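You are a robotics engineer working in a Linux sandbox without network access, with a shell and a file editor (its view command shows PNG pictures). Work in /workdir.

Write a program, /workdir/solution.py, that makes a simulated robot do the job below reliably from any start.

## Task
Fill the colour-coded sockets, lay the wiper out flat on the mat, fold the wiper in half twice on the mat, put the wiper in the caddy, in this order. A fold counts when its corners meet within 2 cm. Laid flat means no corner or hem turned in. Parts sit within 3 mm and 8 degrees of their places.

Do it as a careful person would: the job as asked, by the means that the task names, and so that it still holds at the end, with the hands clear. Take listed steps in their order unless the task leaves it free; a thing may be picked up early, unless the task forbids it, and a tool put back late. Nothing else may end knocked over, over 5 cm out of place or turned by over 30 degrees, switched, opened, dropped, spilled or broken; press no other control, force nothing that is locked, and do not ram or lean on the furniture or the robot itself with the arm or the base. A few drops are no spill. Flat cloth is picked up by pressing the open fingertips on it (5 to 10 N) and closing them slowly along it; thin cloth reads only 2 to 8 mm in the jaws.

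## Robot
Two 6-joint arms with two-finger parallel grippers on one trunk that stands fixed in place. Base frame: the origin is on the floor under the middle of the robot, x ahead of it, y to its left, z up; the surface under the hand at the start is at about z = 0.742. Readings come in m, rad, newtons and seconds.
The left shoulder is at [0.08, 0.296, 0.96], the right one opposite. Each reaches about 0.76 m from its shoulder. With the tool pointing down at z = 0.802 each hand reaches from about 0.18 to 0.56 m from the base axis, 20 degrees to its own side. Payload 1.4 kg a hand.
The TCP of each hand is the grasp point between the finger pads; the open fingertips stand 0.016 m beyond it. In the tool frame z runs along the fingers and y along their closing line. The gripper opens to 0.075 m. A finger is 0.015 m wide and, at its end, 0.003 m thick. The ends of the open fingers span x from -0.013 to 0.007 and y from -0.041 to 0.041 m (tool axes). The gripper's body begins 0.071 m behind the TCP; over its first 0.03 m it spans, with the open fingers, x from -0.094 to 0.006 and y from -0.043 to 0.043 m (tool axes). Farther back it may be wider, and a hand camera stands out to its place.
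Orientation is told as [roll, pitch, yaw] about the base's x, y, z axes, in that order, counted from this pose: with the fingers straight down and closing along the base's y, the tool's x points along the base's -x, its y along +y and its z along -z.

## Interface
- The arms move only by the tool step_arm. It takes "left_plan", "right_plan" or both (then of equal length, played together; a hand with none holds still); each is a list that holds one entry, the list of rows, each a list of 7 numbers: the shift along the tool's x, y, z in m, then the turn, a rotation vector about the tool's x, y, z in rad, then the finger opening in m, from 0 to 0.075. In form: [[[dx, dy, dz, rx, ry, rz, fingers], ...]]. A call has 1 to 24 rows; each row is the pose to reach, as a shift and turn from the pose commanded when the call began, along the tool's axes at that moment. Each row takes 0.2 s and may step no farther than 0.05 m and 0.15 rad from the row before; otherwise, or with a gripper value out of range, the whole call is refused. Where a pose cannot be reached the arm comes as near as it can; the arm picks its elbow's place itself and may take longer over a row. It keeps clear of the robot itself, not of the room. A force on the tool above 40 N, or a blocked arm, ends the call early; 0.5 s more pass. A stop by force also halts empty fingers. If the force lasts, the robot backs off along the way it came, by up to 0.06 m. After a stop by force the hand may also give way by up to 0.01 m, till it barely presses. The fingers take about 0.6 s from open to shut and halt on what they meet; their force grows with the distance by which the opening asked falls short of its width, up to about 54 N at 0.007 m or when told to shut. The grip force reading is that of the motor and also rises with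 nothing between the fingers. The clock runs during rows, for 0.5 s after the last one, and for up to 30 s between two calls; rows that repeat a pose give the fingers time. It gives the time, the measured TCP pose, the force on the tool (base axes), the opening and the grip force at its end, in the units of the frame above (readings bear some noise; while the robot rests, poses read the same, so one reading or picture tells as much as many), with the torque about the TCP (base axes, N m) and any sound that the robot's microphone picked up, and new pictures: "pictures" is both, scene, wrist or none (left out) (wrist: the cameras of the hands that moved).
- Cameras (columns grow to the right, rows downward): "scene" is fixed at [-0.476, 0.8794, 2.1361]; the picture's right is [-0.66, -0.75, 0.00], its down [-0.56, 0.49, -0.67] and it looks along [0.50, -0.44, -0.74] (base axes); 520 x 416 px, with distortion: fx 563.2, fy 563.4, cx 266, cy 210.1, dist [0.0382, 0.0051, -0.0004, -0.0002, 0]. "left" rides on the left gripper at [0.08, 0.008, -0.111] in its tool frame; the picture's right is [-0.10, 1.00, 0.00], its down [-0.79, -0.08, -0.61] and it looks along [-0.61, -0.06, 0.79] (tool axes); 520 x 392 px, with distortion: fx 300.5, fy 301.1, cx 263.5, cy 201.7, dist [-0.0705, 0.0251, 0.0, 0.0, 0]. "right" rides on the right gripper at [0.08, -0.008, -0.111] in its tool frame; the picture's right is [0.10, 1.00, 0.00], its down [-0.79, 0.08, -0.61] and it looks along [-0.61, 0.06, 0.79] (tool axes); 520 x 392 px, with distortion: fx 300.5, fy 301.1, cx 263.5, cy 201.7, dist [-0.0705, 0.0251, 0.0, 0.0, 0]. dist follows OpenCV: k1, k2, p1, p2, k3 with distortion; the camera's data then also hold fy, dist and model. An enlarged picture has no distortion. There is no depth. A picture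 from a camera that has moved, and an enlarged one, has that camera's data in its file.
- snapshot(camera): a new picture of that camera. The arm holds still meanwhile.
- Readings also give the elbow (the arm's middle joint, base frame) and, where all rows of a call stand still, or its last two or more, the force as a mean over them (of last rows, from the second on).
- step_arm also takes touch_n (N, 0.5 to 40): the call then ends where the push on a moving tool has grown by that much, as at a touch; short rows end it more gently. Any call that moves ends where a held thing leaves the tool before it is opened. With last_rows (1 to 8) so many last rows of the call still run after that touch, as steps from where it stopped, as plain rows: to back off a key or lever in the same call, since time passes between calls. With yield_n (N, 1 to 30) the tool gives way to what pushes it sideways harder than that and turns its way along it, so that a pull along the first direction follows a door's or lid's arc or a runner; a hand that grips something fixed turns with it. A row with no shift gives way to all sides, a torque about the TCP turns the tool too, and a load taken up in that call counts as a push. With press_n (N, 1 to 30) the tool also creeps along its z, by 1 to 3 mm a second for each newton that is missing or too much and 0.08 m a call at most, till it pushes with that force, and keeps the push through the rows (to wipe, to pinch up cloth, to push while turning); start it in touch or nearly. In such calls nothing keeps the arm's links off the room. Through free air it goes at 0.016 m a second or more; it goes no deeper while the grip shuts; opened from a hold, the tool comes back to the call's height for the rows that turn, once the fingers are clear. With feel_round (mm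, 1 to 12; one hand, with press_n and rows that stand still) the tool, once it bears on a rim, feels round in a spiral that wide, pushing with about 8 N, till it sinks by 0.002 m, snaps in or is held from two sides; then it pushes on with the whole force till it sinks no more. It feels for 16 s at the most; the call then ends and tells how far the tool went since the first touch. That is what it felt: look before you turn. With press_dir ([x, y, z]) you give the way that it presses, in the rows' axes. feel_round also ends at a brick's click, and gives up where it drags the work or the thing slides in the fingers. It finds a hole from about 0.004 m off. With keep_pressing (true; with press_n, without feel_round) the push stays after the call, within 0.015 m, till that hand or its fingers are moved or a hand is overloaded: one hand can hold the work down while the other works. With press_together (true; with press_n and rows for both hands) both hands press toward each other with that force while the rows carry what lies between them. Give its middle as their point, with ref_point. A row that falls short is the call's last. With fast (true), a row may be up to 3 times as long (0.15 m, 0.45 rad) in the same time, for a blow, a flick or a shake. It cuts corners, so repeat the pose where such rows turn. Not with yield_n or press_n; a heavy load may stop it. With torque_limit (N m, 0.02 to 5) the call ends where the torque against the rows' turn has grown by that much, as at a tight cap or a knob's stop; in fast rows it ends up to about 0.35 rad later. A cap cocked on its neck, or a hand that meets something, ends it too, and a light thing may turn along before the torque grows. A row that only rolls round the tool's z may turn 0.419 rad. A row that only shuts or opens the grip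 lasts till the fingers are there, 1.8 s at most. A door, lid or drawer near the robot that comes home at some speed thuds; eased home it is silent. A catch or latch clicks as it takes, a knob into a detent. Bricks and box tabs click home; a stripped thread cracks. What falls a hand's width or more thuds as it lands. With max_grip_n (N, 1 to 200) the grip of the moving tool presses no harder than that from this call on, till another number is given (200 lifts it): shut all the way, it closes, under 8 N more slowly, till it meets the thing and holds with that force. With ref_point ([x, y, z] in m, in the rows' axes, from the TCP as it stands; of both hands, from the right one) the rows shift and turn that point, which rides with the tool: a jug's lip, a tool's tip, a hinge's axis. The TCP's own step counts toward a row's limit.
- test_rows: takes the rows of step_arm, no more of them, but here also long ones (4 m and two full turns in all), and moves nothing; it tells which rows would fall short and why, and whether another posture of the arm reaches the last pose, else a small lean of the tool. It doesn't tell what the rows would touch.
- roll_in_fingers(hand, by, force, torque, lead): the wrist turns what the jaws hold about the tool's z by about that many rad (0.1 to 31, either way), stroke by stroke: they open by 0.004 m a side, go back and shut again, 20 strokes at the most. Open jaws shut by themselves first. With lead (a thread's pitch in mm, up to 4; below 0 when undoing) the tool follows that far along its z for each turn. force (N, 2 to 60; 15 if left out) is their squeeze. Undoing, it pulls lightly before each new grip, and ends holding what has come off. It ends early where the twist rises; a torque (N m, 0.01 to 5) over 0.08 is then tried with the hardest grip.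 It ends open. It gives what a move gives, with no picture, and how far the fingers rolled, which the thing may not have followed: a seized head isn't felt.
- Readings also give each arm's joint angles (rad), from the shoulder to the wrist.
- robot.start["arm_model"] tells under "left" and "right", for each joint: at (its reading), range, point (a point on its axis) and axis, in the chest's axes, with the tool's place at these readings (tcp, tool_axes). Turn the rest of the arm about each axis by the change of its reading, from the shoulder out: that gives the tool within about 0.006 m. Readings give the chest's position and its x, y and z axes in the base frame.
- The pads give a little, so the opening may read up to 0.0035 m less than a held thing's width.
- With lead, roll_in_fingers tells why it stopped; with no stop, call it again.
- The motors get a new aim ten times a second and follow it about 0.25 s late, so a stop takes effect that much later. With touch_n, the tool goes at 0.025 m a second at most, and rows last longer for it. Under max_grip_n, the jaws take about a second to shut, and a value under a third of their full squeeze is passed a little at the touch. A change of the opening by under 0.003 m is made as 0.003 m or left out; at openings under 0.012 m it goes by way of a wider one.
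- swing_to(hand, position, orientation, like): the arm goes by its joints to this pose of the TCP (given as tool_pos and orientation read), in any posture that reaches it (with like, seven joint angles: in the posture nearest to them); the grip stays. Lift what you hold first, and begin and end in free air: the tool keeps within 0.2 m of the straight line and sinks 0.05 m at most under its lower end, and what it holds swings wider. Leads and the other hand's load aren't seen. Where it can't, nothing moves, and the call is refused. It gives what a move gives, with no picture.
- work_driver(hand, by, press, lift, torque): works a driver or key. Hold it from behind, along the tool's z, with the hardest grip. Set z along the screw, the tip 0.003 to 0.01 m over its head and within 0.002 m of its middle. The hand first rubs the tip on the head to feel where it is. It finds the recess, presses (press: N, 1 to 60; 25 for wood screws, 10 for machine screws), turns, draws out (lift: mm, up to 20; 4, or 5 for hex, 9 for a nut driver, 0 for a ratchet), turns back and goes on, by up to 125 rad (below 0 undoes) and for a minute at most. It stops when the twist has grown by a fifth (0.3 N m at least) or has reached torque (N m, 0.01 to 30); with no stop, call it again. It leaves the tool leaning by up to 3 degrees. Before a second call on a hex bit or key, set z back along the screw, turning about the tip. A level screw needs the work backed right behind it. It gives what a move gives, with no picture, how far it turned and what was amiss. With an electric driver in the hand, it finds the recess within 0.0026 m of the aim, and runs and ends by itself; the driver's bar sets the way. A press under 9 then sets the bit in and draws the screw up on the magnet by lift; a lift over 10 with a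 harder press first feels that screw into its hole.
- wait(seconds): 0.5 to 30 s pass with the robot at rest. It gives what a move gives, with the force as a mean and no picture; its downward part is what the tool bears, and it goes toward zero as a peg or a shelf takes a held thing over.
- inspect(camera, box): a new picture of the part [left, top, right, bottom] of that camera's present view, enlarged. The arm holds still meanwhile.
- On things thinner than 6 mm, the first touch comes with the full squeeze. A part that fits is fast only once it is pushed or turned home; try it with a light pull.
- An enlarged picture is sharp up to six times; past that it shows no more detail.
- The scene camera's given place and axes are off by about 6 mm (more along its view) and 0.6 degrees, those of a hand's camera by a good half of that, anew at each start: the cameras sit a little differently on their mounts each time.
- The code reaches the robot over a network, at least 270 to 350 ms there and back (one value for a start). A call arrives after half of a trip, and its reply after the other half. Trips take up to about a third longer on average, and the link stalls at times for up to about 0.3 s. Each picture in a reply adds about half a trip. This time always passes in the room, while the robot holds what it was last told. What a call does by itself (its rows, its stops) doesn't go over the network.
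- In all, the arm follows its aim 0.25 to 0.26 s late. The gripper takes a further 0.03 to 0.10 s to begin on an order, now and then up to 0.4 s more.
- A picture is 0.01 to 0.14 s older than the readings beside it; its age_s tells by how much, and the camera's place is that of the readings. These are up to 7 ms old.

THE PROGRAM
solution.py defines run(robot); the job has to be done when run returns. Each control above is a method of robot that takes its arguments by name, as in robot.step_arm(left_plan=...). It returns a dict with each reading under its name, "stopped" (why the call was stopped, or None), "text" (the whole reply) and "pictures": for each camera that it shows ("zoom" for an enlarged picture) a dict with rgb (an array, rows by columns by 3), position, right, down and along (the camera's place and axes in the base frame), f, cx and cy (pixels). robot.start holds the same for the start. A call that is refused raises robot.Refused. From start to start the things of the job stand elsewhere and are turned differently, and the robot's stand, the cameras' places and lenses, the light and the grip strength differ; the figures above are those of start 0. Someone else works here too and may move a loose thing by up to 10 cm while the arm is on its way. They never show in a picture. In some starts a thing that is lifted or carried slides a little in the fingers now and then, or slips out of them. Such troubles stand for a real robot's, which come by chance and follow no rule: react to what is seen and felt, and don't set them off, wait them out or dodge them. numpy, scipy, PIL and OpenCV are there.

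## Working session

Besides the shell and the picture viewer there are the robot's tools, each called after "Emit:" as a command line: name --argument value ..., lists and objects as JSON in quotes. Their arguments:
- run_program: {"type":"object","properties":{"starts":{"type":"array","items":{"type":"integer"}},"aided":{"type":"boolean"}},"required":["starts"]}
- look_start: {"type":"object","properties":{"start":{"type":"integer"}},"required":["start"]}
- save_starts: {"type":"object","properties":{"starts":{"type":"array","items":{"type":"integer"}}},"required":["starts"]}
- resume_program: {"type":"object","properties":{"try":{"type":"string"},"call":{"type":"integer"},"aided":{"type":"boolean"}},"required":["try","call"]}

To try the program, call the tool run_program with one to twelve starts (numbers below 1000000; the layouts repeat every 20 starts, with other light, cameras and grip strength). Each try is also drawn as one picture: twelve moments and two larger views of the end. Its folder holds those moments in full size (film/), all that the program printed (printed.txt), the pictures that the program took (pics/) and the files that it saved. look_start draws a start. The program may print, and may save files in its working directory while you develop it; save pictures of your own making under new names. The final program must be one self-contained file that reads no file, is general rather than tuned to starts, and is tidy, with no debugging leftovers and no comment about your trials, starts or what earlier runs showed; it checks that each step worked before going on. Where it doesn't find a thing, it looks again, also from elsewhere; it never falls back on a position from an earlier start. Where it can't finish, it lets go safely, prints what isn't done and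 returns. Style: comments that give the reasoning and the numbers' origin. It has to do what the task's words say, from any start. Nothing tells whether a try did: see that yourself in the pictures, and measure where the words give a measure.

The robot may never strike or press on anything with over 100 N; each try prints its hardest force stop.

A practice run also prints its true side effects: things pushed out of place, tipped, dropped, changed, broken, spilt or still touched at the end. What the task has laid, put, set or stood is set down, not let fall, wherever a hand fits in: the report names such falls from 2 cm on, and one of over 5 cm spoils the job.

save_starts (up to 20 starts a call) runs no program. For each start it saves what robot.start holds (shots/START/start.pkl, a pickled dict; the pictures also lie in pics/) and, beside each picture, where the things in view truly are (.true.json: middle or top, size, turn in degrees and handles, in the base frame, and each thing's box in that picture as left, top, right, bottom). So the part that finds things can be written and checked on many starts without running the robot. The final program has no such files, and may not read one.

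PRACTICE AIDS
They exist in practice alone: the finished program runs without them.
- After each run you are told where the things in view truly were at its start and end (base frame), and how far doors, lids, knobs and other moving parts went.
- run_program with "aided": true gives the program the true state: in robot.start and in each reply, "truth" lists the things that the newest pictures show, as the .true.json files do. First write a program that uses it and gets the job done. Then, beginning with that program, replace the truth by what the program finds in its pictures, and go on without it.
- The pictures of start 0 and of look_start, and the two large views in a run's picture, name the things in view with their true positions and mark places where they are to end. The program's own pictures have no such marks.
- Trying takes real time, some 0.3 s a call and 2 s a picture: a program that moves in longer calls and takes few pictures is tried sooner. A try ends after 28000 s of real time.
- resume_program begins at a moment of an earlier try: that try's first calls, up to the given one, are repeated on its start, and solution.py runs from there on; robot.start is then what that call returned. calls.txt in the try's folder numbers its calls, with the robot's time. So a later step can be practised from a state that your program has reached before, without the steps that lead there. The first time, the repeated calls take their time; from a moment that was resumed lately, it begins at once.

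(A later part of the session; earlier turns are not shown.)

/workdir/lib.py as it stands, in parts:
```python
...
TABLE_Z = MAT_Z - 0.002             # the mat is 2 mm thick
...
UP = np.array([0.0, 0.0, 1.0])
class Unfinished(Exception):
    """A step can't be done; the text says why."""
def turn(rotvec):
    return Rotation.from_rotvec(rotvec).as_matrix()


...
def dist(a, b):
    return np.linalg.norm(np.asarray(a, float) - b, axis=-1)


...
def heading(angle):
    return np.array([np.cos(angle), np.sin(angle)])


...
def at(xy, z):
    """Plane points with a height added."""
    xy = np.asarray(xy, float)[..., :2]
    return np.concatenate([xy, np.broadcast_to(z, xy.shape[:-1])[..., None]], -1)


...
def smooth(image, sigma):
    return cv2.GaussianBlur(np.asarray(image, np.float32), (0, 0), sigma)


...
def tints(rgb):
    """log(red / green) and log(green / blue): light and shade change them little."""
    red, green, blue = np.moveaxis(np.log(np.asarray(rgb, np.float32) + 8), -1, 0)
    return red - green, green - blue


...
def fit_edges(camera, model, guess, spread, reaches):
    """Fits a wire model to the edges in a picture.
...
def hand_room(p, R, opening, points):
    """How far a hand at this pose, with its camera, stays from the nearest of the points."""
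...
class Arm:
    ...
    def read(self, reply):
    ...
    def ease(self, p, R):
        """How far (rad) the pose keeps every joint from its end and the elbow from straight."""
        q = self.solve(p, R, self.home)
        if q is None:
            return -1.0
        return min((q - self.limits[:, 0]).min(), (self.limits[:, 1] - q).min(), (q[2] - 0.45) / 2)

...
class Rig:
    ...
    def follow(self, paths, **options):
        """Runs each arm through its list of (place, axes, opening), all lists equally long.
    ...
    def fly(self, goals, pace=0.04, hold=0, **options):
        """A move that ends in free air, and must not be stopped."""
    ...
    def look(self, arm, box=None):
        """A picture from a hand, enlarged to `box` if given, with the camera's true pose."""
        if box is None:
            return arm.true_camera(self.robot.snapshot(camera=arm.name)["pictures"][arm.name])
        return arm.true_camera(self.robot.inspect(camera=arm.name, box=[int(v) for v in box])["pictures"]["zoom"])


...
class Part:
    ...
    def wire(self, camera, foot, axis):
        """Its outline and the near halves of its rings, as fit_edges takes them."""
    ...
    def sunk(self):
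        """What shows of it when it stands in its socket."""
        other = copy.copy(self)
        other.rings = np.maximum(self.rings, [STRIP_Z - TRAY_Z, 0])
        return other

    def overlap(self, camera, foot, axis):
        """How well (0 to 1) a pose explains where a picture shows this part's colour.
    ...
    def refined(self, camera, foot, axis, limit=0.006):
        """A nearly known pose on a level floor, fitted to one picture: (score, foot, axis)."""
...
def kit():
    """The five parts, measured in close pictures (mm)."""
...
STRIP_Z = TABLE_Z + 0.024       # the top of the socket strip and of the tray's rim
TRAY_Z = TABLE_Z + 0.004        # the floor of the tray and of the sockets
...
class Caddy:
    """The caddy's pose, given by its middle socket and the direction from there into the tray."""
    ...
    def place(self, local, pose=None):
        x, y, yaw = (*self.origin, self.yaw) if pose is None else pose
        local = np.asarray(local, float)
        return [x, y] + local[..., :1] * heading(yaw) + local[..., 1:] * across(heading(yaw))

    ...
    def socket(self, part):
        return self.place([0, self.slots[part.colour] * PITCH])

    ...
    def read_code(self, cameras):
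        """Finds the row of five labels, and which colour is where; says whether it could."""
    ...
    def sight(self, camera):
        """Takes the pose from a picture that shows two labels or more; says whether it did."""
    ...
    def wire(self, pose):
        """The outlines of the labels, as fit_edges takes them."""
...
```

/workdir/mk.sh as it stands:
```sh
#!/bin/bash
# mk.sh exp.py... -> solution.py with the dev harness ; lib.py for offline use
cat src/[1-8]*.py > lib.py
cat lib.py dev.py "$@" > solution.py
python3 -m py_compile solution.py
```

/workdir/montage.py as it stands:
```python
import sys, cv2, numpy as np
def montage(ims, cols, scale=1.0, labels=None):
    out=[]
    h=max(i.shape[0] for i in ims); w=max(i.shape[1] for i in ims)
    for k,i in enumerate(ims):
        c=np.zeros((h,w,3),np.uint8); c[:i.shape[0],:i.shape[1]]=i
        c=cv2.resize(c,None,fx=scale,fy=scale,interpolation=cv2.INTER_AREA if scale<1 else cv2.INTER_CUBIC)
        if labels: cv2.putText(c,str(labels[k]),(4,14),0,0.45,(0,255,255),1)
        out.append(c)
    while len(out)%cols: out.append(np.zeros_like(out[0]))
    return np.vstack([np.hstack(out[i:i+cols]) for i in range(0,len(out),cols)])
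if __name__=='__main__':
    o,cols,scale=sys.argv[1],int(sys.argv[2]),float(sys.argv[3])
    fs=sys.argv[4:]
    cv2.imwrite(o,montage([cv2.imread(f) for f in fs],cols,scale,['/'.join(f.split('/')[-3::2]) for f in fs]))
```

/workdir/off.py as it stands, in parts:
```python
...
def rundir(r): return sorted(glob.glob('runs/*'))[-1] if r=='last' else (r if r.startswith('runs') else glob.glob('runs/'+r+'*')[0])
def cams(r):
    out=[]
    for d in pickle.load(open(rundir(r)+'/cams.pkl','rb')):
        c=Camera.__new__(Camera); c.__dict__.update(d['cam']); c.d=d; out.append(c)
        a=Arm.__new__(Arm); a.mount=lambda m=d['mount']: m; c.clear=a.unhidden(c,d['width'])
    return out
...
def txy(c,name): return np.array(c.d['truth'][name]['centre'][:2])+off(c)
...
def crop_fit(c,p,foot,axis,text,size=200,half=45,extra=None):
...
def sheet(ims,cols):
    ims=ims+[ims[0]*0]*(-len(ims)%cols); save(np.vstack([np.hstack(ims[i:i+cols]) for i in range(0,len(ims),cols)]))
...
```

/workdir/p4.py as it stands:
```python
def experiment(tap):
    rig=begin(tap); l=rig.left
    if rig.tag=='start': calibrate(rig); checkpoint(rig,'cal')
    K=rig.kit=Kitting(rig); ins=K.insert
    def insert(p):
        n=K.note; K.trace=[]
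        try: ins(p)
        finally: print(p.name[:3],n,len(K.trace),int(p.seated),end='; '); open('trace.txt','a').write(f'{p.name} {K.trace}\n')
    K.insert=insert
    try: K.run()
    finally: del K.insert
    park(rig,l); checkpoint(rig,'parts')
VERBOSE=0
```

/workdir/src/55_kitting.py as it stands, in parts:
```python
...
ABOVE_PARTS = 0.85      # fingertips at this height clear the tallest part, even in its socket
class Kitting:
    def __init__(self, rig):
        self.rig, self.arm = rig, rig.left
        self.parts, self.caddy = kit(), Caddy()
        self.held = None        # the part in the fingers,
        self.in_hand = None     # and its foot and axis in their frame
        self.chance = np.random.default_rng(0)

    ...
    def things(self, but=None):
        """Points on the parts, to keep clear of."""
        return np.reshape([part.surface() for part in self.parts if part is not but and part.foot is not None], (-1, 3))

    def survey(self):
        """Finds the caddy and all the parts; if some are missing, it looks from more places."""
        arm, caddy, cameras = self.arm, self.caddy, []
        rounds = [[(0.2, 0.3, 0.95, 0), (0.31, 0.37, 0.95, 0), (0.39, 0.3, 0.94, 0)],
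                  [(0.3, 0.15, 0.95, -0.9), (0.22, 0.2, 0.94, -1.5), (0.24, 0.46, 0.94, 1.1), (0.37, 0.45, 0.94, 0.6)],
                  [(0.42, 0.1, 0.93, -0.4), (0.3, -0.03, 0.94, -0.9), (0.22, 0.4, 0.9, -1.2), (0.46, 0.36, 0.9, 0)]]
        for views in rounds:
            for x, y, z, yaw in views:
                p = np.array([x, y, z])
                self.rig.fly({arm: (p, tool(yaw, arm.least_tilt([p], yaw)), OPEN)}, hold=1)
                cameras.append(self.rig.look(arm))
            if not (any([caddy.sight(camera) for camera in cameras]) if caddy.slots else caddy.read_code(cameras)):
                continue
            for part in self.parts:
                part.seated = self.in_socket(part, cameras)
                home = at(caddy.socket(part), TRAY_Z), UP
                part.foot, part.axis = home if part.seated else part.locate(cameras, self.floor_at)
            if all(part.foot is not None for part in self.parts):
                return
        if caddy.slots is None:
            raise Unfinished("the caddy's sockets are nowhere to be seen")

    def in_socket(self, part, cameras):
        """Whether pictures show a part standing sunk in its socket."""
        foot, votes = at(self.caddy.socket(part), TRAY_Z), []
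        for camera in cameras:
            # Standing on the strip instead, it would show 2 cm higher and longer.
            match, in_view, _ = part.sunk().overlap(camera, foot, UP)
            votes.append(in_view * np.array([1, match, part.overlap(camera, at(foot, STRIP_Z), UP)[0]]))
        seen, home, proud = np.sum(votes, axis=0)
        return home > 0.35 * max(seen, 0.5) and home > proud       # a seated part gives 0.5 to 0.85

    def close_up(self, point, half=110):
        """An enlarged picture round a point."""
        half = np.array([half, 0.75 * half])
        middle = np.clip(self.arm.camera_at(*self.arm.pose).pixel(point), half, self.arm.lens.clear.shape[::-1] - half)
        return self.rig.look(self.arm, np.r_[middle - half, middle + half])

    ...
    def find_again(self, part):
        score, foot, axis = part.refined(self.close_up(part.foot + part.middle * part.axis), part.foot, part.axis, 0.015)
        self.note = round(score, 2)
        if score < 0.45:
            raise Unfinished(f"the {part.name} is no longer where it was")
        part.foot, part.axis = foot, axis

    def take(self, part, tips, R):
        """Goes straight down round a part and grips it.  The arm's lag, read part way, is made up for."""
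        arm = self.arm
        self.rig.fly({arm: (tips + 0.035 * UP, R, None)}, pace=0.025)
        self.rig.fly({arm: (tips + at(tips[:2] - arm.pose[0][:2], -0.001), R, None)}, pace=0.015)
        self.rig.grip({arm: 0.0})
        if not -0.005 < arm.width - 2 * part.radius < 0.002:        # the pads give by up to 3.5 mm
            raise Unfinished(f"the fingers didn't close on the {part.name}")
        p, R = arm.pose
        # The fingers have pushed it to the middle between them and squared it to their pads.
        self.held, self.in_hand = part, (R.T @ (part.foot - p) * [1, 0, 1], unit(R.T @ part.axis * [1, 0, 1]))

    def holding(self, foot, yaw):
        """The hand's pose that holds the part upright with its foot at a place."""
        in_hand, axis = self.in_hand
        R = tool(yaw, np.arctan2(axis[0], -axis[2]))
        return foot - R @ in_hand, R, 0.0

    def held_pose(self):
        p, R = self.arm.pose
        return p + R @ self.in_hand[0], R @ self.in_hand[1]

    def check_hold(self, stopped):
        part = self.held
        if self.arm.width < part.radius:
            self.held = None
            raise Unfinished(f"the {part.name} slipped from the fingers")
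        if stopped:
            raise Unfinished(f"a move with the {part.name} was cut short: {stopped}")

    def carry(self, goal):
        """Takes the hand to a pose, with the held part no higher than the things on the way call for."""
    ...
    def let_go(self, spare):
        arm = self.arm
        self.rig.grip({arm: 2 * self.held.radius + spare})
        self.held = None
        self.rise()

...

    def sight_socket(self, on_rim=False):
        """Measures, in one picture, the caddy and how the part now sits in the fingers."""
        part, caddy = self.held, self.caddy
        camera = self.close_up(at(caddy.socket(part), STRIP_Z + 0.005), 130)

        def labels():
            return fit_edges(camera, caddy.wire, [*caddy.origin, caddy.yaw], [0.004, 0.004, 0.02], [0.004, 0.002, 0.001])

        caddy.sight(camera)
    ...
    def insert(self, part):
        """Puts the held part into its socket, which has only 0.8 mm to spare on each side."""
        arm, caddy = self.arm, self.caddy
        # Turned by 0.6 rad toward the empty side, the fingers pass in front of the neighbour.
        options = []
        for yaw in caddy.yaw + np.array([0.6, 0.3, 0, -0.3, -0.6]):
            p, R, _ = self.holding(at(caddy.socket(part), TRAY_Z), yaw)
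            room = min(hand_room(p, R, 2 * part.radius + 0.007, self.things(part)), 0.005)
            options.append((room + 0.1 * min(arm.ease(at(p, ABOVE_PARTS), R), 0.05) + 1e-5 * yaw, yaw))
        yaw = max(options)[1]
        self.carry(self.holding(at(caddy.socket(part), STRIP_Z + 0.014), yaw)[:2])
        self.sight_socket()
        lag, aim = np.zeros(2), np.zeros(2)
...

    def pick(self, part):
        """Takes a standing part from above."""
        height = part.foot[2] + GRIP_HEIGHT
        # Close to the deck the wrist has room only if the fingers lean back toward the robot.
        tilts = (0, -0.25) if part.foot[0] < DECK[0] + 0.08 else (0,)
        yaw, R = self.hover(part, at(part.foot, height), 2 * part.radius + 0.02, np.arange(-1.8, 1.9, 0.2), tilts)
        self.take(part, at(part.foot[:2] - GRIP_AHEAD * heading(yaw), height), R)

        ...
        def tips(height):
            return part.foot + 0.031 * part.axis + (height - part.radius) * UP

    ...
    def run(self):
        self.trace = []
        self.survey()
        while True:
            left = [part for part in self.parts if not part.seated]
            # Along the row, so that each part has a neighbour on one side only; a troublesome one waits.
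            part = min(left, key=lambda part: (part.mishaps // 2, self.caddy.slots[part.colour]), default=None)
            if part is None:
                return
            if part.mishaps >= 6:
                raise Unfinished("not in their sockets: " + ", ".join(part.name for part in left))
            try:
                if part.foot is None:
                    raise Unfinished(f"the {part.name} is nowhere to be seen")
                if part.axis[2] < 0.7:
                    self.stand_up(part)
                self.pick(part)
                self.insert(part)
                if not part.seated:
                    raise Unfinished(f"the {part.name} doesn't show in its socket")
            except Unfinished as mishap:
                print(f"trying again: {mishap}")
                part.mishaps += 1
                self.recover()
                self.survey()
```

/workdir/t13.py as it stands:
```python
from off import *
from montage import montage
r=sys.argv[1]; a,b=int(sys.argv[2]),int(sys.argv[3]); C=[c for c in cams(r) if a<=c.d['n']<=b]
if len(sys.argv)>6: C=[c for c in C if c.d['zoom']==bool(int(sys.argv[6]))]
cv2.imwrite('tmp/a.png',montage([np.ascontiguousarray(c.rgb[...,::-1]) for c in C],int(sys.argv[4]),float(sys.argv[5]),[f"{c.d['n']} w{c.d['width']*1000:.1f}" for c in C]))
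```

View /workdir/tmp/a.png

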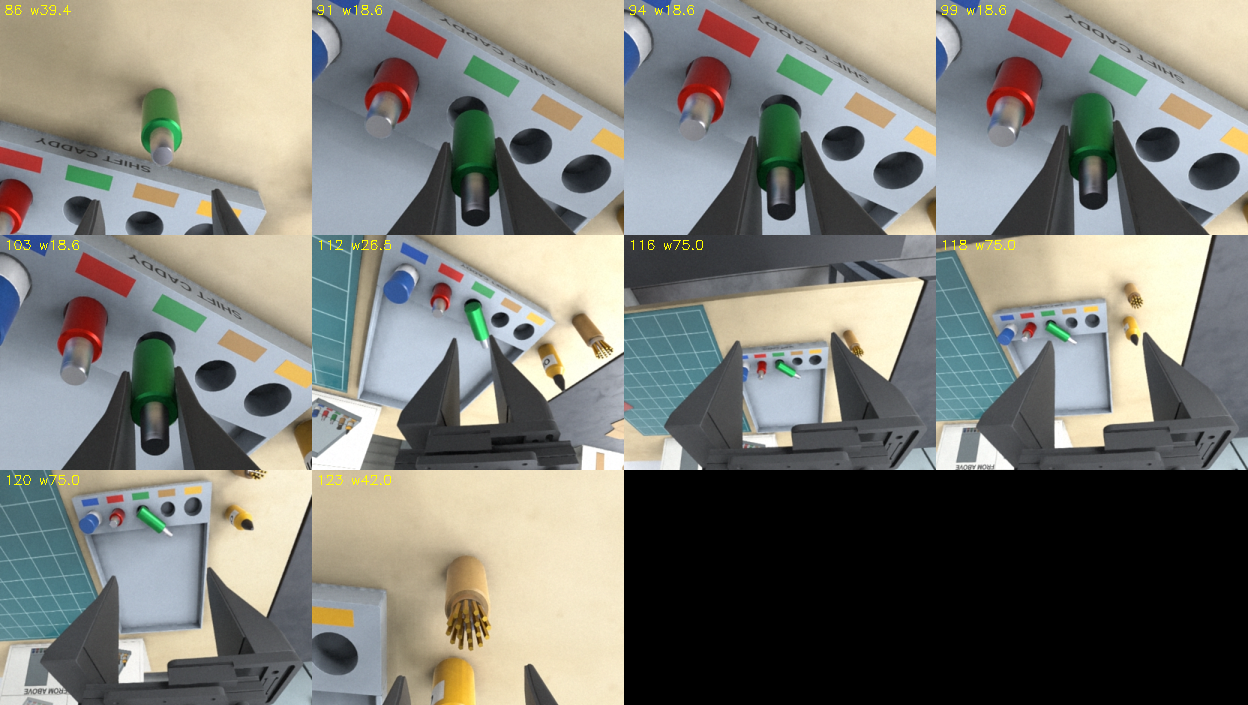

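```bash
cd /workdir && cat > lg.py <<'E'
from off import *
L=pickle.load(open(rundir(sys.argv[1])+'/log.pkl','rb')); a,b=int(sys.argv[2]),int(sys.argv[3]); hands=sys.argv[4].split(',') if len(sys.argv)>4 else ['left']
for i,(n,k,o) in enumerate(L):
    if a<=i<=b and 'time_s' in o and n not in('inspect','snapshot'):
        print(i,n[:4],round(o['time_s'],1),*[f"{len(k.get(h+'_plan',[[]])[0])} {np.round(np.array(o[h+'_tool_pos'])*1000,1).tolist()} F{o[h+'_ft_force']} w{o[h+'_finger_gap']*1000:.1f}" for h in hands],o['stopped'] or '',o.get('sound',''))
E
python3 lg.py 038_start15 94 112; python3 lg.py 038_start16 78 98; python3 t13.py 038_start16 75 135 5 0.48; cp tmp/a.png tmp/b.png;  python3 t13.py 038_start14 70 130 5 0.48
```

```text
95 step 126.4 1 [371.3, 268.3, 815.6] F[1.2, 0.1, -0.1] w18.6  
96 step 127.5 1 [371.3, 268.6, 815.4] F[0.4, -0.7, 0.0] w18.6  
97 step 128.5 1 [371.3, 269.0, 814.0] F[0.8, 0.5, -0.9] w18.6  
98 step 129.8 2 [370.8, 269.0, 808.4] F[-0.2, 0.4, 4.2] w18.6  
100 step 132.4 5 [362.5, 266.1, 824.3] F[1.9, -0.3, -0.4] w18.6  
101 step 133.4 1 [363.6, 264.5, 824.0] F[0.0, 0.7, 0.8] w18.6  
102 step 134.5 1 [365.5, 264.7, 819.9] F[-1.0, -0.5, -0.2] w18.6  
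104 step 136.3 1 [365.3, 265.2, 819.4] F[0.0, 0.3, 0.1] w18.6  
105 step 137.3 1 [364.7, 264.9, 818.1] F[0.5, -0.3, -0.9] w18.6  
106 step 138.4 1 [363.8, 265.4, 817.2] F[0.7, 0.2, -0.6] w18.6  
107 step 139.4 1 [363.5, 265.2, 816.7] F[-1.0, 1.0, -1.0] w18.6  
108 step 140.9 3 [365.7, 265.6, 807.5] F[0.1, -0.4, 0.6] w18.6  
109 step 142.6 4 [365.7, 264.6, 807.1] F[-0.2, 0.2, 11.3] w18.5  
110 step 144.2 3 [367.7, 265.4, 797.8] F[0.0, -0.3, 1.1] w26.5  
111 step 145.8 4 [365.4, 266.8, 860.0] F[0.9, -0.8, -0.3] w26.5  
78 step 112.2 4 [424.4, 234.1, 788.3] F[0.0, 0.2, 3.1] w18.2  
79 step 113.9 3 [423.5, 234.4, 786.7] F[0.7, -0.1, 0.3] w26.2  
80 step 115.7 5 [423.6, 235.4, 861.6] F[-0.1, -0.9, -0.2] w26.2  
83 step 118.5 5 [350.2, 282.7, 865.1] F[1.5, 0.4, -0.4] w39.5  
85 step 120.3 2 [345.4, 284.5, 822.1] F[0.9, -0.8, 0.2] w39.5  
86 step 121.7 3 [345.0, 284.8, 785.4] F[0.1, -0.6, 0.9] w39.5  
87 step 123.3 3 [345.5, 284.7, 785.1] F[-0.5, -0.3, 2.0] w18.2  
88 step 126.5 11 [424.4, 274.7, 822.1] F[-2.4, 0.2, 0.3] w18.2  
90 step 128.2 2 [424.5, 274.3, 817.7] F[-1.8, 0.4, -0.5] w18.2  
91 step 129.2 1 [425.3, 273.9, 813.1] F[-1.7, 1.2, -0.2] w18.2  
93 step 131.8 4 [416.0, 266.5, 814.3] F[0.2, -0.3, -0.6] w18.2  
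94 step 132.9 1 [418.1, 267.3, 815.0] F[-0.7, -0.2, -0.3] w18.2  
95 step 133.9 1 [420.4, 268.3, 816.2] F[-0.2, -0.2, -0.1] w18.2  
96 step 134.9 1 [419.5, 269.8, 815.5] F[0.7, 1.0, 0.4] w18.2  
97 step 136.3 3 [419.0, 270.5, 808.6] F[-0.1, -0.8, 1.5] w18.2  
98 step 138.0 4 [419.2, 270.7, 808.1] F[-0.1, -0.6, 9.6] w18.2  
```

View /workdir/tmp/b.png

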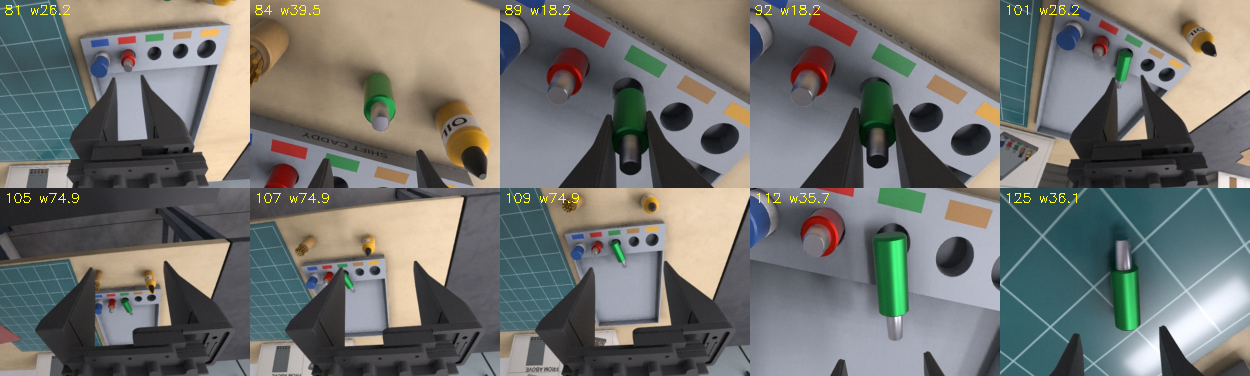

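View /workdir/tmp/a.png

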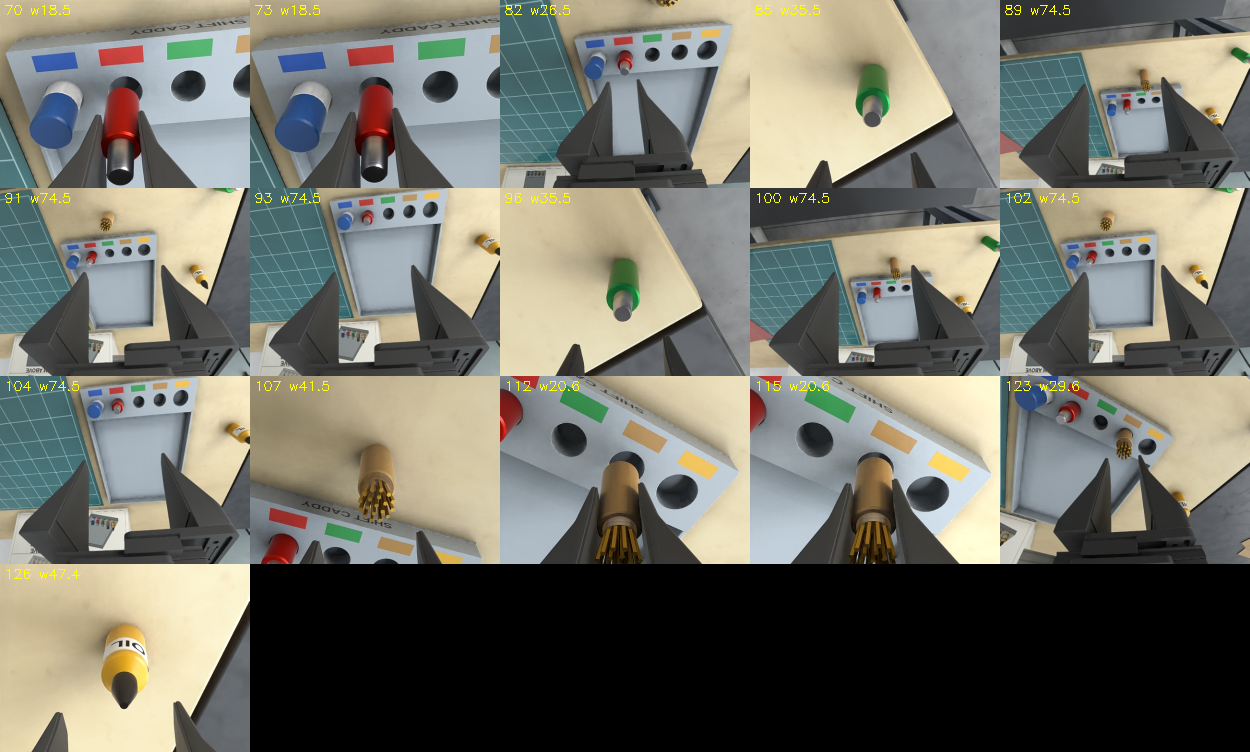

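```bash
cd /workdir && python3 lg.py 038_start14 112 150 | cut -c1-90; python3 t13.py 038_start14 120 158 4 0.6; python3 - <<'E'
import pickle
for d in pickle.load(open('/workdir/runs/038_start14/cams.pkl','rb')):
    if 110<d['n']<160: print(d['n'],{k:v for k,v in d['truth']['tip brush'].items() if k in('centre','top_z','tilt_deg','upright','lean')},end=' ')
print(d['truth']['tip brush'])
E
```

```text
113 step 161.0 2 [372.8, 364.0, 819.5] F[1.7, 0.1, -0.1] w20.6  
114 step 162.1 1 [371.4, 365.8, 814.6] F[1.6, -0.6, 0.3] w20.6  
116 step 163.6 1 [371.4, 366.2, 813.1] F[-1.5, 0.1, 0.2] w20.6  
117 step 164.6 1 [370.7, 365.6, 811.4] F[-1.5, -0.9, 0.2] w20.6  
118 step 165.6 1 [372.3, 366.1, 810.5] F[-0.3, -0.5, 0.2] w20.6  
119 step 166.8 2 [373.4, 366.6, 802.0] F[1.0, -0.2, 0.4] w20.6  
120 step 168.5 4 [373.4, 366.9, 788.4] F[-0.6, -0.9, 2.4] w20.6  
121 step 170.1 3 [372.8, 366.5, 787.4] F[-0.3, -0.4, 0.9] w29.6  
122 step 171.9 4 [371.2, 364.9, 862.7] F[0.2, 0.3, -1.2] w29.6  
125 step 174.9 6 [447.5, 545.5, 860.4] F[-2.7, -1.5, -0.4] w47.4  
127 step 176.7 2 [457.4, 552.2, 828.7] F[-1.1, 0.8, 0.0] w47.4  
128 step 178.3 4 [445.1, 545.0, 778.5] F[3.3, 1.7, -0.9] w47.4  
129 step 179.9 3 [444.5, 544.9, 779.5] F[-0.6, -0.7, 0.3] w24.8  
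130 step 184.6 19 [365.8, 402.6, 816.9] F[-0.5, 0.9, -0.4] w24.8  
132 step 186.3 2 [363.2, 397.9, 810.4] F[1.1, -0.2, -0.1] w24.8  
133 step 187.6 2 [363.7, 399.6, 805.5] F[0.1, 0.0, -0.3] w24.8  
135 step 189.2 1 [365.7, 402.4, 804.8] F[-1.7, -0.5, 0.4] w24.8  
136 step 190.2 1 [366.4, 402.8, 803.9] F[-0.8, -0.6, 0.8] w24.8  
137 step 191.3 1 [364.1, 402.6, 802.2] F[0.1, 0.4, -0.3] w24.8  
138 step 192.8 3 [364.2, 403.5, 799.3] F[0.2, -0.1, 4.4] w24.8  
140 step 195.4 5 [362.2, 403.6, 809.3] F[0.6, 0.1, -0.7] w24.8  
141 step 196.5 1 [360.8, 402.6, 807.7] F[1.2, 0.4, -0.8] w24.8  
142 step 197.5 1 [362.7, 402.0, 805.7] F[0.0, -0.5, 0.3] w24.8  
144 step 199.1 1 [363.8, 401.6, 804.0] F[-1.4, -0.2, 0.5] w24.8  
145 step 200.1 1 [364.3, 400.6, 803.4] F[-0.5, -0.6, 0.2] w24.8  
146 step 201.5 3 [366.5, 401.4, 795.7] F[-0.9, -0.5, 0.3] w24.8  
147 step 203.2 4 [367.1, 401.7, 781.4] F[0.1, 0.3, 0.3] w24.8  
148 step 204.8 3 [365.4, 404.7, 780.7] F[0.0, 1.3, 0.9] w33.8  
149 step 206.6 5 [361.8, 402.2, 860.6] F[0.9, 0.8, -1.5] w33.8  
112 {'centre': [0.378, 0.361, 0.814]} 115 {'centre': [0.377, 0.365, 0.805]} 123 {'centre': [0.379, 0.365, 0.78]} 126 {'centre': [0.379, 0.365, 0.78]} 131 {'centre': [0.379, 0.365, 0.78]} 134 {'centre': [0.379, 0.365, 0.78]} 139 {'centre': [0.379, 0.365, 0.78]} 143 {'centre': [0.379, 0.365, 0.78]} 150 {'centre': [0.378, 0.362, 0.781]} 153 {'centre': [0.378, 0.362, 0.781]} 157 {'centre': [0.378, 0.362, 0.781]} 159 {'centre': [0.378, 0.362, 0.781]} {'name': 'tip brush', 'centre': [0.378, 0.362, 0.781], 'size': [0.022, 0.022, 0.072], 'yaw': 135.0, 'tilt': 6, 'foot_top_z': [0.743, 0.818]}
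```

View /workdir/tmp/a.png

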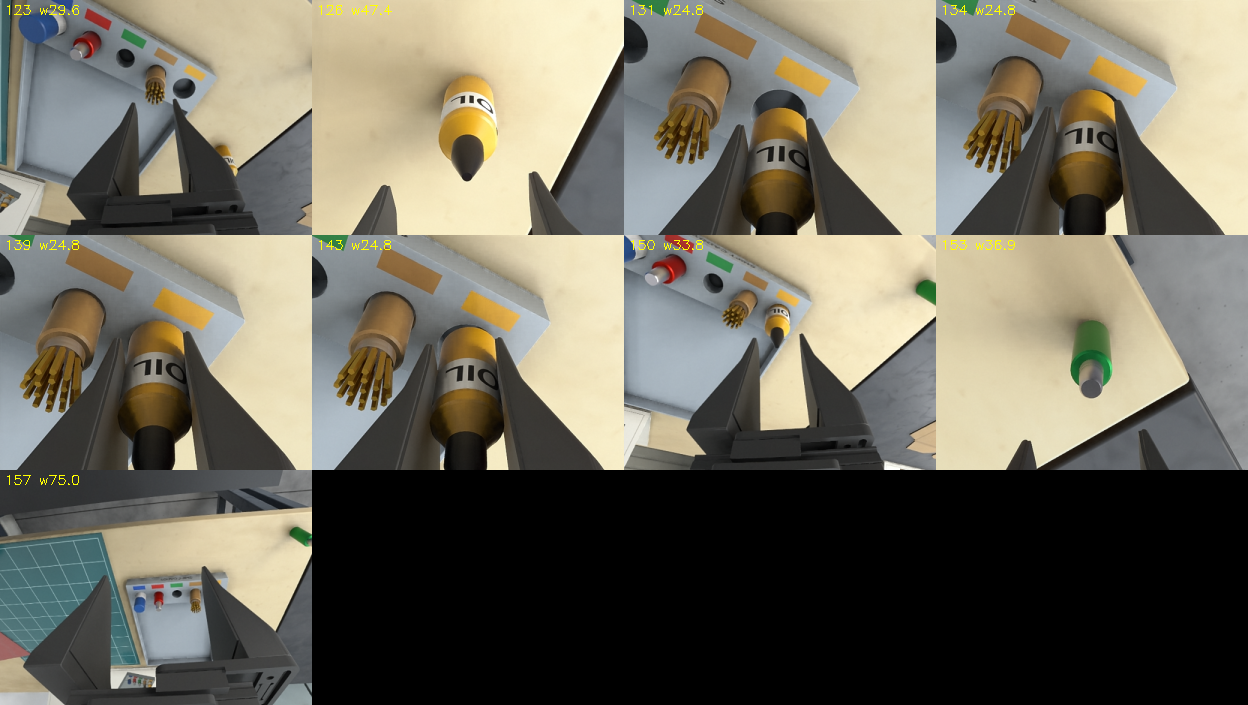

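```bash
cd /workdir && python3 - <<'E'
f='src/55_kitting.py'
s=open(f).read()
a=s.index('    def sight_socket('); b=s.index('    def pick(')
s=s[:a]+'''    def sight_socket(self):
        """Measures the caddy from close by, and returns the picture."""
        caddy = self.caddy
        camera = self.close_up(at(caddy.socket(self.held), STRIP_Z + 0.005), 130)

        def labels():
            return fit_edges(camera, caddy.wire, [*caddy.origin, caddy.yaw], [0.004, 0.004, 0.02], [0.004, 0.002, 0.001])

        caddy.sight(camera)
        x, share = labels()
        if share < 0.5 and caddy.sight(self.rig.look(self.arm)):
            x, share = labels()
        if share < 0.5:
            raise Unfinished("the caddy is no longer where it was")
        caddy.origin, caddy.yaw = x[:2], x[2]
        return camera

    def sight_hold(self, camera, slid):
        """Measures how the part now sits in the fingers, given how far it is known to have slid up."""
        part, (p, R), (foot, axis) = self.held, self.arm.pose, self.held_pose()

        def pose(x):    # slid along itself, swung about the closing line, and shifted across the pads
            swung = turn(R[:, 1] * x[1]) @ axis
            return foot + 0.036 * (axis - swung) + x[0] * swung + x[2] * R[:, 1] + x[3] * np.cross(R[:, 1], axis), swung

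        def fit(slide, swing, spread):
            return fit_edges(camera, lambda x: part.wire(camera, *pose(x)), [slide, swing, 0, 0], spread,
                             [0.003, 0.0015, 0.001])

        # One picture hardly tells a slide from a shift, so the part is taken to sit as before while that fits.
        y, share = fit(slid, 0, [0.0002, 0.01, 0.0007, 0.002])
        if share < 0.65:
            guesses = [(slide, swing) for slide in (0, -0.005, -0.01) for swing in (0, 0.15, -0.15)] + [(-0.015, 0)]
            other, better = max((fit(*guess, [0.003, 0.05, 0.0007, 0.001]) for guess in guesses), key=lambda fit: fit[1])
            if better > share + 0.12:
                y, share = other, better
        if share < 0.4:
            raise Unfinished(f"the {part.name} has shifted too far in the fingers")
        foot, axis = pose(y)
        self.in_hand = R.T @ (foot - p), R.T @ axis
        self.note = round(share, 2), (y * [1000, 57, 1000, 1000]).round(1).tolist()

    def insert(self, part):
        """Puts the held part into its socket, which has only 0.8 mm to spare on each side."""
        arm, caddy = self.arm, self.caddy
        # Turned by 0.9 rad toward the empty side, the fingers pass in front of the neighbour.
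        options = []
        for yaw in caddy.yaw + np.arange(-1.2, 1.3, 0.15):
            p, R, _ = self.holding(at(caddy.socket(part), TRAY_Z), yaw)
            room = min(hand_room(p, R, 2 * part.radius + 0.006, self.things(part)), 0.007)
            options.append((room + 0.1 * min(arm.ease(at(p, ABOVE_PARTS), R), 0.05) - 1e-4 * abs(yaw - 0.3), yaw))
        yaw = max(options)[1]

        def go(offset, *heights):
            """Takes the foot through heights over the rim; returns how far it then is from the socket's mouth."""
            poses = [self.holding(at(caddy.socket(part) + offset, STRIP_Z + height), yaw) for height in heights]
            self.check_hold(self.rig.follow({arm: poses}))
            return self.held_pose()[0] - at(caddy.socket(part), STRIP_Z)

        slid = 0.0
        for attempt in range(8):
            # Over the dark hole the foot's edge wouldn't show, so it is measured over the tray's edge.
            self.carry(self.holding(at(caddy.socket(part) + 0.028 * heading(caddy.yaw), STRIP_Z + 0.016), yaw)[:2])
            self.sight_hold(self.sight_socket(), slid)
            # If measuring twice hasn't helped, the aim goes round the measured place.
            aim = 0.0012 * heading(2.4 * attempt) * (attempt > 1)
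            go(0.014 * heading(caddy.yaw), 0.016)
            lag = aim - go(aim, 0.016, 0.016, 0.011, 0.006)[:2]
            self.sight_socket()
            # Friction leaves the hand a millimetre or two off, but alike each time it comes down alike.
            descent, T = (0.012, 0.012, 0.008, 0.004), []
            for _ in range(4):
                miss = aim - go(aim + lag, *descent, 0.001)[:2]
                T.append((miss * 1000).round(1).tolist())
                if dist(miss, 0) < 0.0005:
                    break
                lag += 0.8 * miss
            else:
                go(aim + lag, *descent)
            # Pressed on the rim with 6 N, the soft arm still reads 3 to 5 mm deep; in the hole, 10 or more.
            end = go(aim + lag, -0.002, -0.005, -0.009, -0.013)
            depth = -end[2]
            self.trace.append((self.note, T, (end * 1000).round(1).tolist()))
            if depth > 0.008 and -go(aim + lag, -0.018, -0.023)[2] > 0.016:
                part.foot, part.axis = at(caddy.socket(part), TRAY_Z), UP
                self.let_go(0.006)
                part.seated = self.in_socket(part, [self.rig.look(arm)])
                return
            slid = depth - 0.004 if abs(depth - 0.004) > 0.002 else 0.0
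            go(aim + lag, 0.0, 0.008, 0.016)
        raise Unfinished(f"the {part.name} won't go into its socket")

'''+s[b:]
s=s.replace('''        self.rig.fly({arm: (tips + 0.035 * UP, R, None)}, pace=0.025)
        self.rig.fly({arm: (tips + at(tips[:2] - arm.pose[0][:2], -0.001), R, None)}, pace=0.015)
''','''        lag = np.zeros(2)
        for height in (0.045, 0.02, -0.001):
            self.rig.fly({arm: (tips + at(lag, height), R, None)}, pace=0.015)
            lag += 0.7 * (tips - arm.pose[0])[:2]
''')
s=s.replace('''        arm, caddy, cameras = self.arm, self.caddy, []
''','''        arm, caddy = self.arm, self.caddy
        cameras, self.glimpses = self.glimpses, []
''').replace('''        self.chance =''','''        self.glimpses = []      # pictures from places where a part was not as expected
        self.chance =''').replace('''        if score < 0.45:
''','''        if score < 0.45:
            self.glimpses = [self.rig.look(self.arm)]
''').replace('''            if all(part.foot is not None for part in self.parts):
                return
''','''            # A part that seems to lie may only be seen badly, so that calls for the second round too.
            if all(part.foot is not None and (part.axis[2] > 0.7 or len(cameras) > 5) for part in self.parts):
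                return
''').replace("part.mishaps // 2","part.mishaps // 5").replace("part.mishaps >= 6","part.mishaps >= 8")
s=s.replace('''        return home > 0.35 * max(seen, 0.5) and home > proud       # a seated part gives 0.5 to 0.85''','''        return home > 0.42 * max(seen, 0.5) and home > proud - 0.08 * seen     # seated parts give 0.5 to 0.85''')
open(f,'w').write(s)
E
./mk.sh p4.py; cat > t12.py <<'E'
from off import *
for r in sys.argv[1:]:
  C=cams(r); P=kit(); K=Kitting.__new__(Kitting); K.caddy=Caddy(); S=[c for c in C if c.d['n']>38 and not c.d['zoom'] and c.d['arm']=='left']; K.caddy.read_code(S[:3])
  for c in S:
    K.caddy.sight(c); out=[]
    for p in P:
        foot=at(K.caddy.socket(p),TRAY_Z); col,iv,_=p.sunk().overlap(c,foot,UP); t=c.d['truth'][p.name]; tr=dist(txy(c,p.name),foot[:2])<0.008 and t.get('tilt',0)<10
        pr=p.overlap(c,at(foot,STRIP_Z),UP)[0]
        if iv>0.5 and (tr and (col<0.5 or col<pr) or not tr and col>0.2): out.append(f"{p.name[:3]} {'IN' if tr else 'out'} {iv:.1f} {col:.2f} {pr:.2f}")
    if out: print(r[-7:],c.d['n'],' | '.join(out))
E
python3 t12.py 038_start15 038_start18 038_start16 038_start13 038_start17 | cut -c1-120 | head -50; python3 t13.py 038_start16 112 330 6 0.4 1
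```

```text
start15 112 gre out 1.0 0.38 0.53
start15 116 gre out 1.0 0.52 0.41
start15 118 gre out 0.9 0.44 0.42
start15 120 gre out 1.0 0.37 0.49
start15 140 gre out 1.0 0.30 0.40
start15 160 gre out 1.0 0.34 0.39
start18 149 tip IN 1.0 0.47 0.51
start18 185 tip IN 1.0 0.63 0.65
start16 101 gre out 1.0 0.34 0.48
start16 105 gre out 1.0 0.46 0.61
start16 109 gre out 1.0 0.32 0.43
start16 181 tip IN 1.0 0.57 0.61
start16 232 tip IN 1.0 0.55 0.60
start16 272 tip IN 1.0 0.57 0.60
start17 161 red IN 1.0 0.45 0.40 | gre IN 1.0 0.49 0.44
```

View /workdir/tmp/a.png

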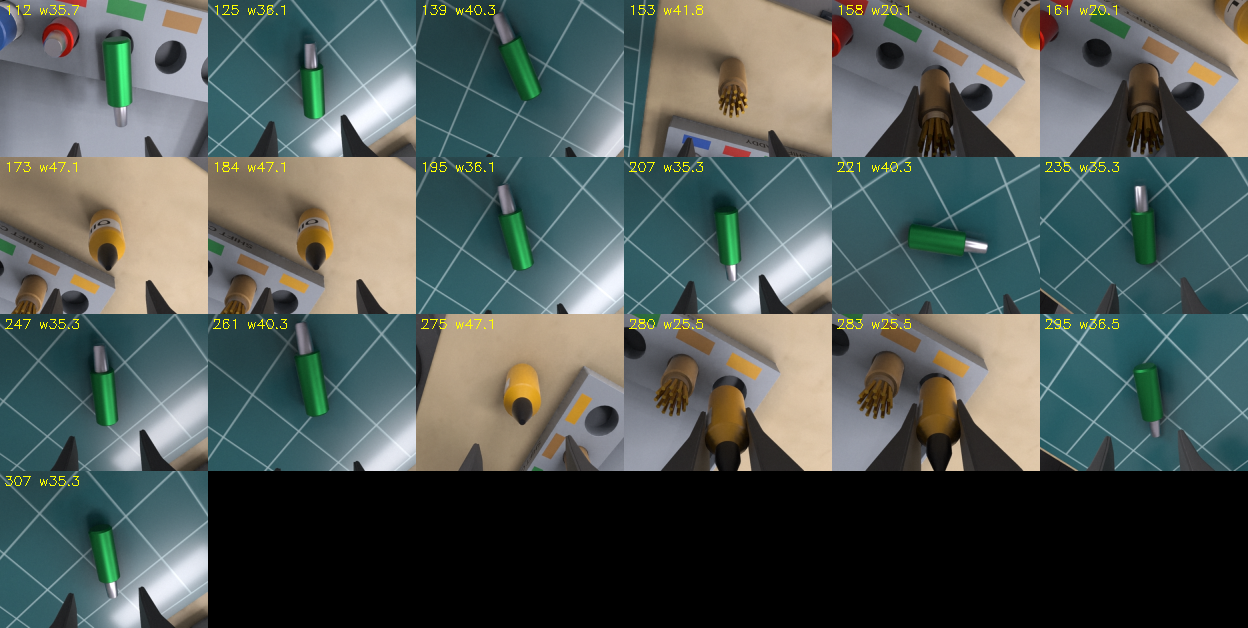

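```bash
cd /workdir && python3 - <<'E'
from off import *
L=pickle.load(open('runs/038_start16/log.pkl','rb'))
for lo,hi in((113,139),(208,221)):
  for i,(n,k,o) in enumerate(L):
    if lo<=i<=hi and n=='step_arm':
        t=[t for t in o.get('truth',[]) if t['name']=='green gauge']
        print(i,np.round(np.array(o['left_tool_pos'])*1000).tolist(),np.round(o['left_orientation'],2).tolist(),o['left_ft_force'][2],o['left_finger_gap'],o['stopped'] or '',[(x['centre'],x.get('tilt')) for x in t])
C=[c for c in cams('038_start16') if c.d['n'] in(173,184,275,125,139)]
P={p.name:p for p in kit()}; ims=[]
for c in C:
    if c.d['n'] in(125,139): print(c.d['truth']['green gauge']); continue
    p=P['oil dropper']; s,f,a=p.refined(c,at(txy(c,p.name),TABLE_Z),UP,0.015); print(s,p.overlap(c,f,a)); ims.append(crop_fit(c,p,f,a,'',300,100))
    print([np.round(np.array(tints(smooth(c.rgb,2)))[:,v,u],2) for u,v in ((265,160),(265,210),(130,100),(400,100))])
sheet(ims,3)
E
```

```text
113 [461.0, 282.0, 802.0] [0.01, 0.02, 0.27] -0.2 0.0357  [([0.453, 0.281, 0.774], 90)]
114 [462.0, 284.0, 779.0] [0.01, 0.02, 0.27] 6.8 0.0357  [([0.453, 0.281, 0.774], 90)]
115 [460.0, 288.0, 779.0] [0.01, 0.03, 0.27] 6.6 0.0182  [([0.45, 0.287, 0.774], 91)]
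116 [463.0, 291.0, 779.0] [0.01, 0.02, 0.27] 4.6 0.0182  [([0.452, 0.287, 0.774], 90)]
117 [430.0, 102.0, 776.0] [-0.01, 0.03, -0.43] -0.4 0.0182  [([0.421, 0.106, 0.769], 90)]
118 [418.0, 34.0, 764.0] [-0.01, 0.03, -0.67] -0.6 0.0182  [([0.411, 0.04, 0.756], 91)]
119 [419.0, 34.0, 761.0] [-0.02, -0.02, -2.24] -0.9 0.0182  [([0.425, 0.041, 0.753], 90)]
120 [419.0, 34.0, 758.0] [-0.02, -0.02, -2.24] 4.5 0.0182  [([0.425, 0.041, 0.752], 90)]
121 [419.0, 34.0, 759.0] [-0.02, -0.02, -2.24] 0.7 0.0361  [([0.424, 0.042, 0.752], 90)]
122 [417.0, 39.0, 848.0] [-0.03, -0.02, -2.24] 0.4 0.0361  [([0.424, 0.042, 0.752], 90)]
123 [421.0, 30.0, 873.0] [-0.01, 0.01, -0.65] 0.2 0.0361  [([0.424, 0.042, 0.752], 90)]
124 [421.0, 30.0, 867.0] [0.03, 0.02, 0.93] 0.4 0.0361  [([0.424, 0.042, 0.752], 90)]
126 [422.0, 37.0, 819.0] [0.03, -0.77, 0.9] 1.4 0.0361  [([0.424, 0.042, 0.752], 90)]
127 [422.0, 36.0, 803.0] [0.02, -0.77, 0.9] 1.4 0.0361  [([0.424, 0.042, 0.752], 90)]
128 [416.0, 36.0, 763.0] [0.04, -0.78, 0.89] 0.5 0.0361  [([0.424, 0.042, 0.752], 90)]
129 [416.0, 36.0, 763.0] [0.04, -0.78, 0.89] 1.3 0.0182  [([0.423, 0.043, 0.752], 90)]
130 [416.0, 38.0, 802.0] [0.06, -0.78, 0.88] -0.8 0.0182  [([0.421, 0.045, 0.79], 90)]
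131 [394.0, -2.0, 772.0] [0.04, -0.78, 0.89] 0.7 0.0182  [([0.401, 0.005, 0.76], 90)]
132 [394.0, -2.0, 767.0] [0.04, -0.78, 0.9] -0.3 0.0182  [([0.401, 0.004, 0.754], 90)]
133 [394.0, -3.0, 764.0] [0.04, -0.78, 0.89] 4.2 0.0182  [([0.4, 0.005, 0.752], 90)]
134 [394.0, -2.0, 765.0] [0.04, -0.79, 0.89] -0.3 0.0365  [([0.4, 0.005, 0.752], 90)]
135 [393.0, 1.0, 857.0] [0.06, -0.79, 0.87] -1.4 0.0365  [([0.4, 0.005, 0.752], 90)]
136 [420.0, 30.0, 870.0] [0.02, 0.01, 0.92] -0.1 0.0365  [([0.4, 0.005, 0.752], 90)]
138 [422.0, 30.0, 872.0] [0.01, 0.02, 0.61] 0.0 0.0403  [([0.4, 0.005, 0.752], 90)]
208 [417.0, 24.0, 822.0] [0.02, -0.78, 0.91] -0.2 0.0353  [([0.43, 0.045, 0.752], 90)]
209 [413.0, 27.0, 799.0] [0.04, -0.78, 0.89] 0.0 0.0353  [([0.43, 0.045, 0.752], 90)]
210 [414.0, 24.0, 764.0] [0.04, -0.78, 0.89] 0.8 0.0353  [([0.43, 0.045, 0.752], 90)]
211 [414.0, 24.0, 763.0] [0.04, -0.78, 0.89] -0.3 0.0182  [([0.43, 0.045, 0.752], 90)]
212 [410.0, 28.0, 803.0] [0.07, -0.78, 0.87] -1.0 0.0182  [([0.427, 0.049, 0.791], 90)]
213 [394.0, 2.0, 771.0] [0.05, -0.78, 0.88] -0.2 0.0182  [([0.411, 0.022, 0.759], 90)]
214 [394.0, -0.0, 765.0] [0.04, -0.78, 0.89] -0.5 0.0182  [([0.41, 0.02, 0.753], 90)]
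215 [394.0, -2.0, 763.0] [0.04, -0.78, 0.89] 2.5 0.0182  [([0.41, 0.02, 0.752], 90)]
216 [394.0, -0.0, 762.0] [0.04, -0.78, 0.89] -0.1 0.0361  [([0.41, 0.02, 0.752], 90)]
217 [392.0, 2.0, 859.0] [0.06, -0.79, 0.87] -1.0 0.0361  [([0.41, 0.02, 0.752], 90)]
218 [418.0, 31.0, 867.0] [0.03, 0.0, 0.92] -0.1 0.0361  [([0.41, 0.02, 0.752], 90)]
220 [420.0, 33.0, 867.0] [-0.0, 0.03, -0.4] -1.0 0.0403  [([0.41, 0.02, 0.752], 90)]
{'name': 'green gauge', 'centre': [0.424, 0.042, 0.752], 'size': [0.02, 0.02, 0.065], 'yaw': -38.0, 'tilt': 90, 'foot_top_z': [0.738, 0.766]}
{'name': 'green gauge', 'centre': [0.4, 0.005, 0.752], 'size': [0.02, 0.02, 0.065], 'yaw': -38.0, 'tilt': 90, 'foot_top_z': [0.738, 0.766]}
0.2996444999466593 (np.float64(0.2571837367354239), np.float32(1.0), array([-9.1469, 19.0994]))
[array([0.09, 0.07], dtype=float32), array([0.33, 1.17], dtype=float32), array([0.13, 0.19], dtype=float32), array([0.11, 0.16], dtype=float32)]
0.18423957244103636 (np.float64(0.17549668874172186), np.float32(1.0), array([-1.8104, 13.3321]))
[array([0.08, 0.06], dtype=float32), array([0.32, 1.12], dtype=float32), array([0.13, 0.19], dtype=float32), array([0.11, 0.16], dtype=float32)]
0.71902038476874 (np.float64(0.8240056818181818), np.float32(1.0), array([ 1.0576, -3.3531]))
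[array([0.3 , 1.01], dtype=float32), array([0.21, 0.41], dtype=float32), array([0.12, 0.18], dtype=float32), array([0.12, 0.17], dtype=float32)]
```

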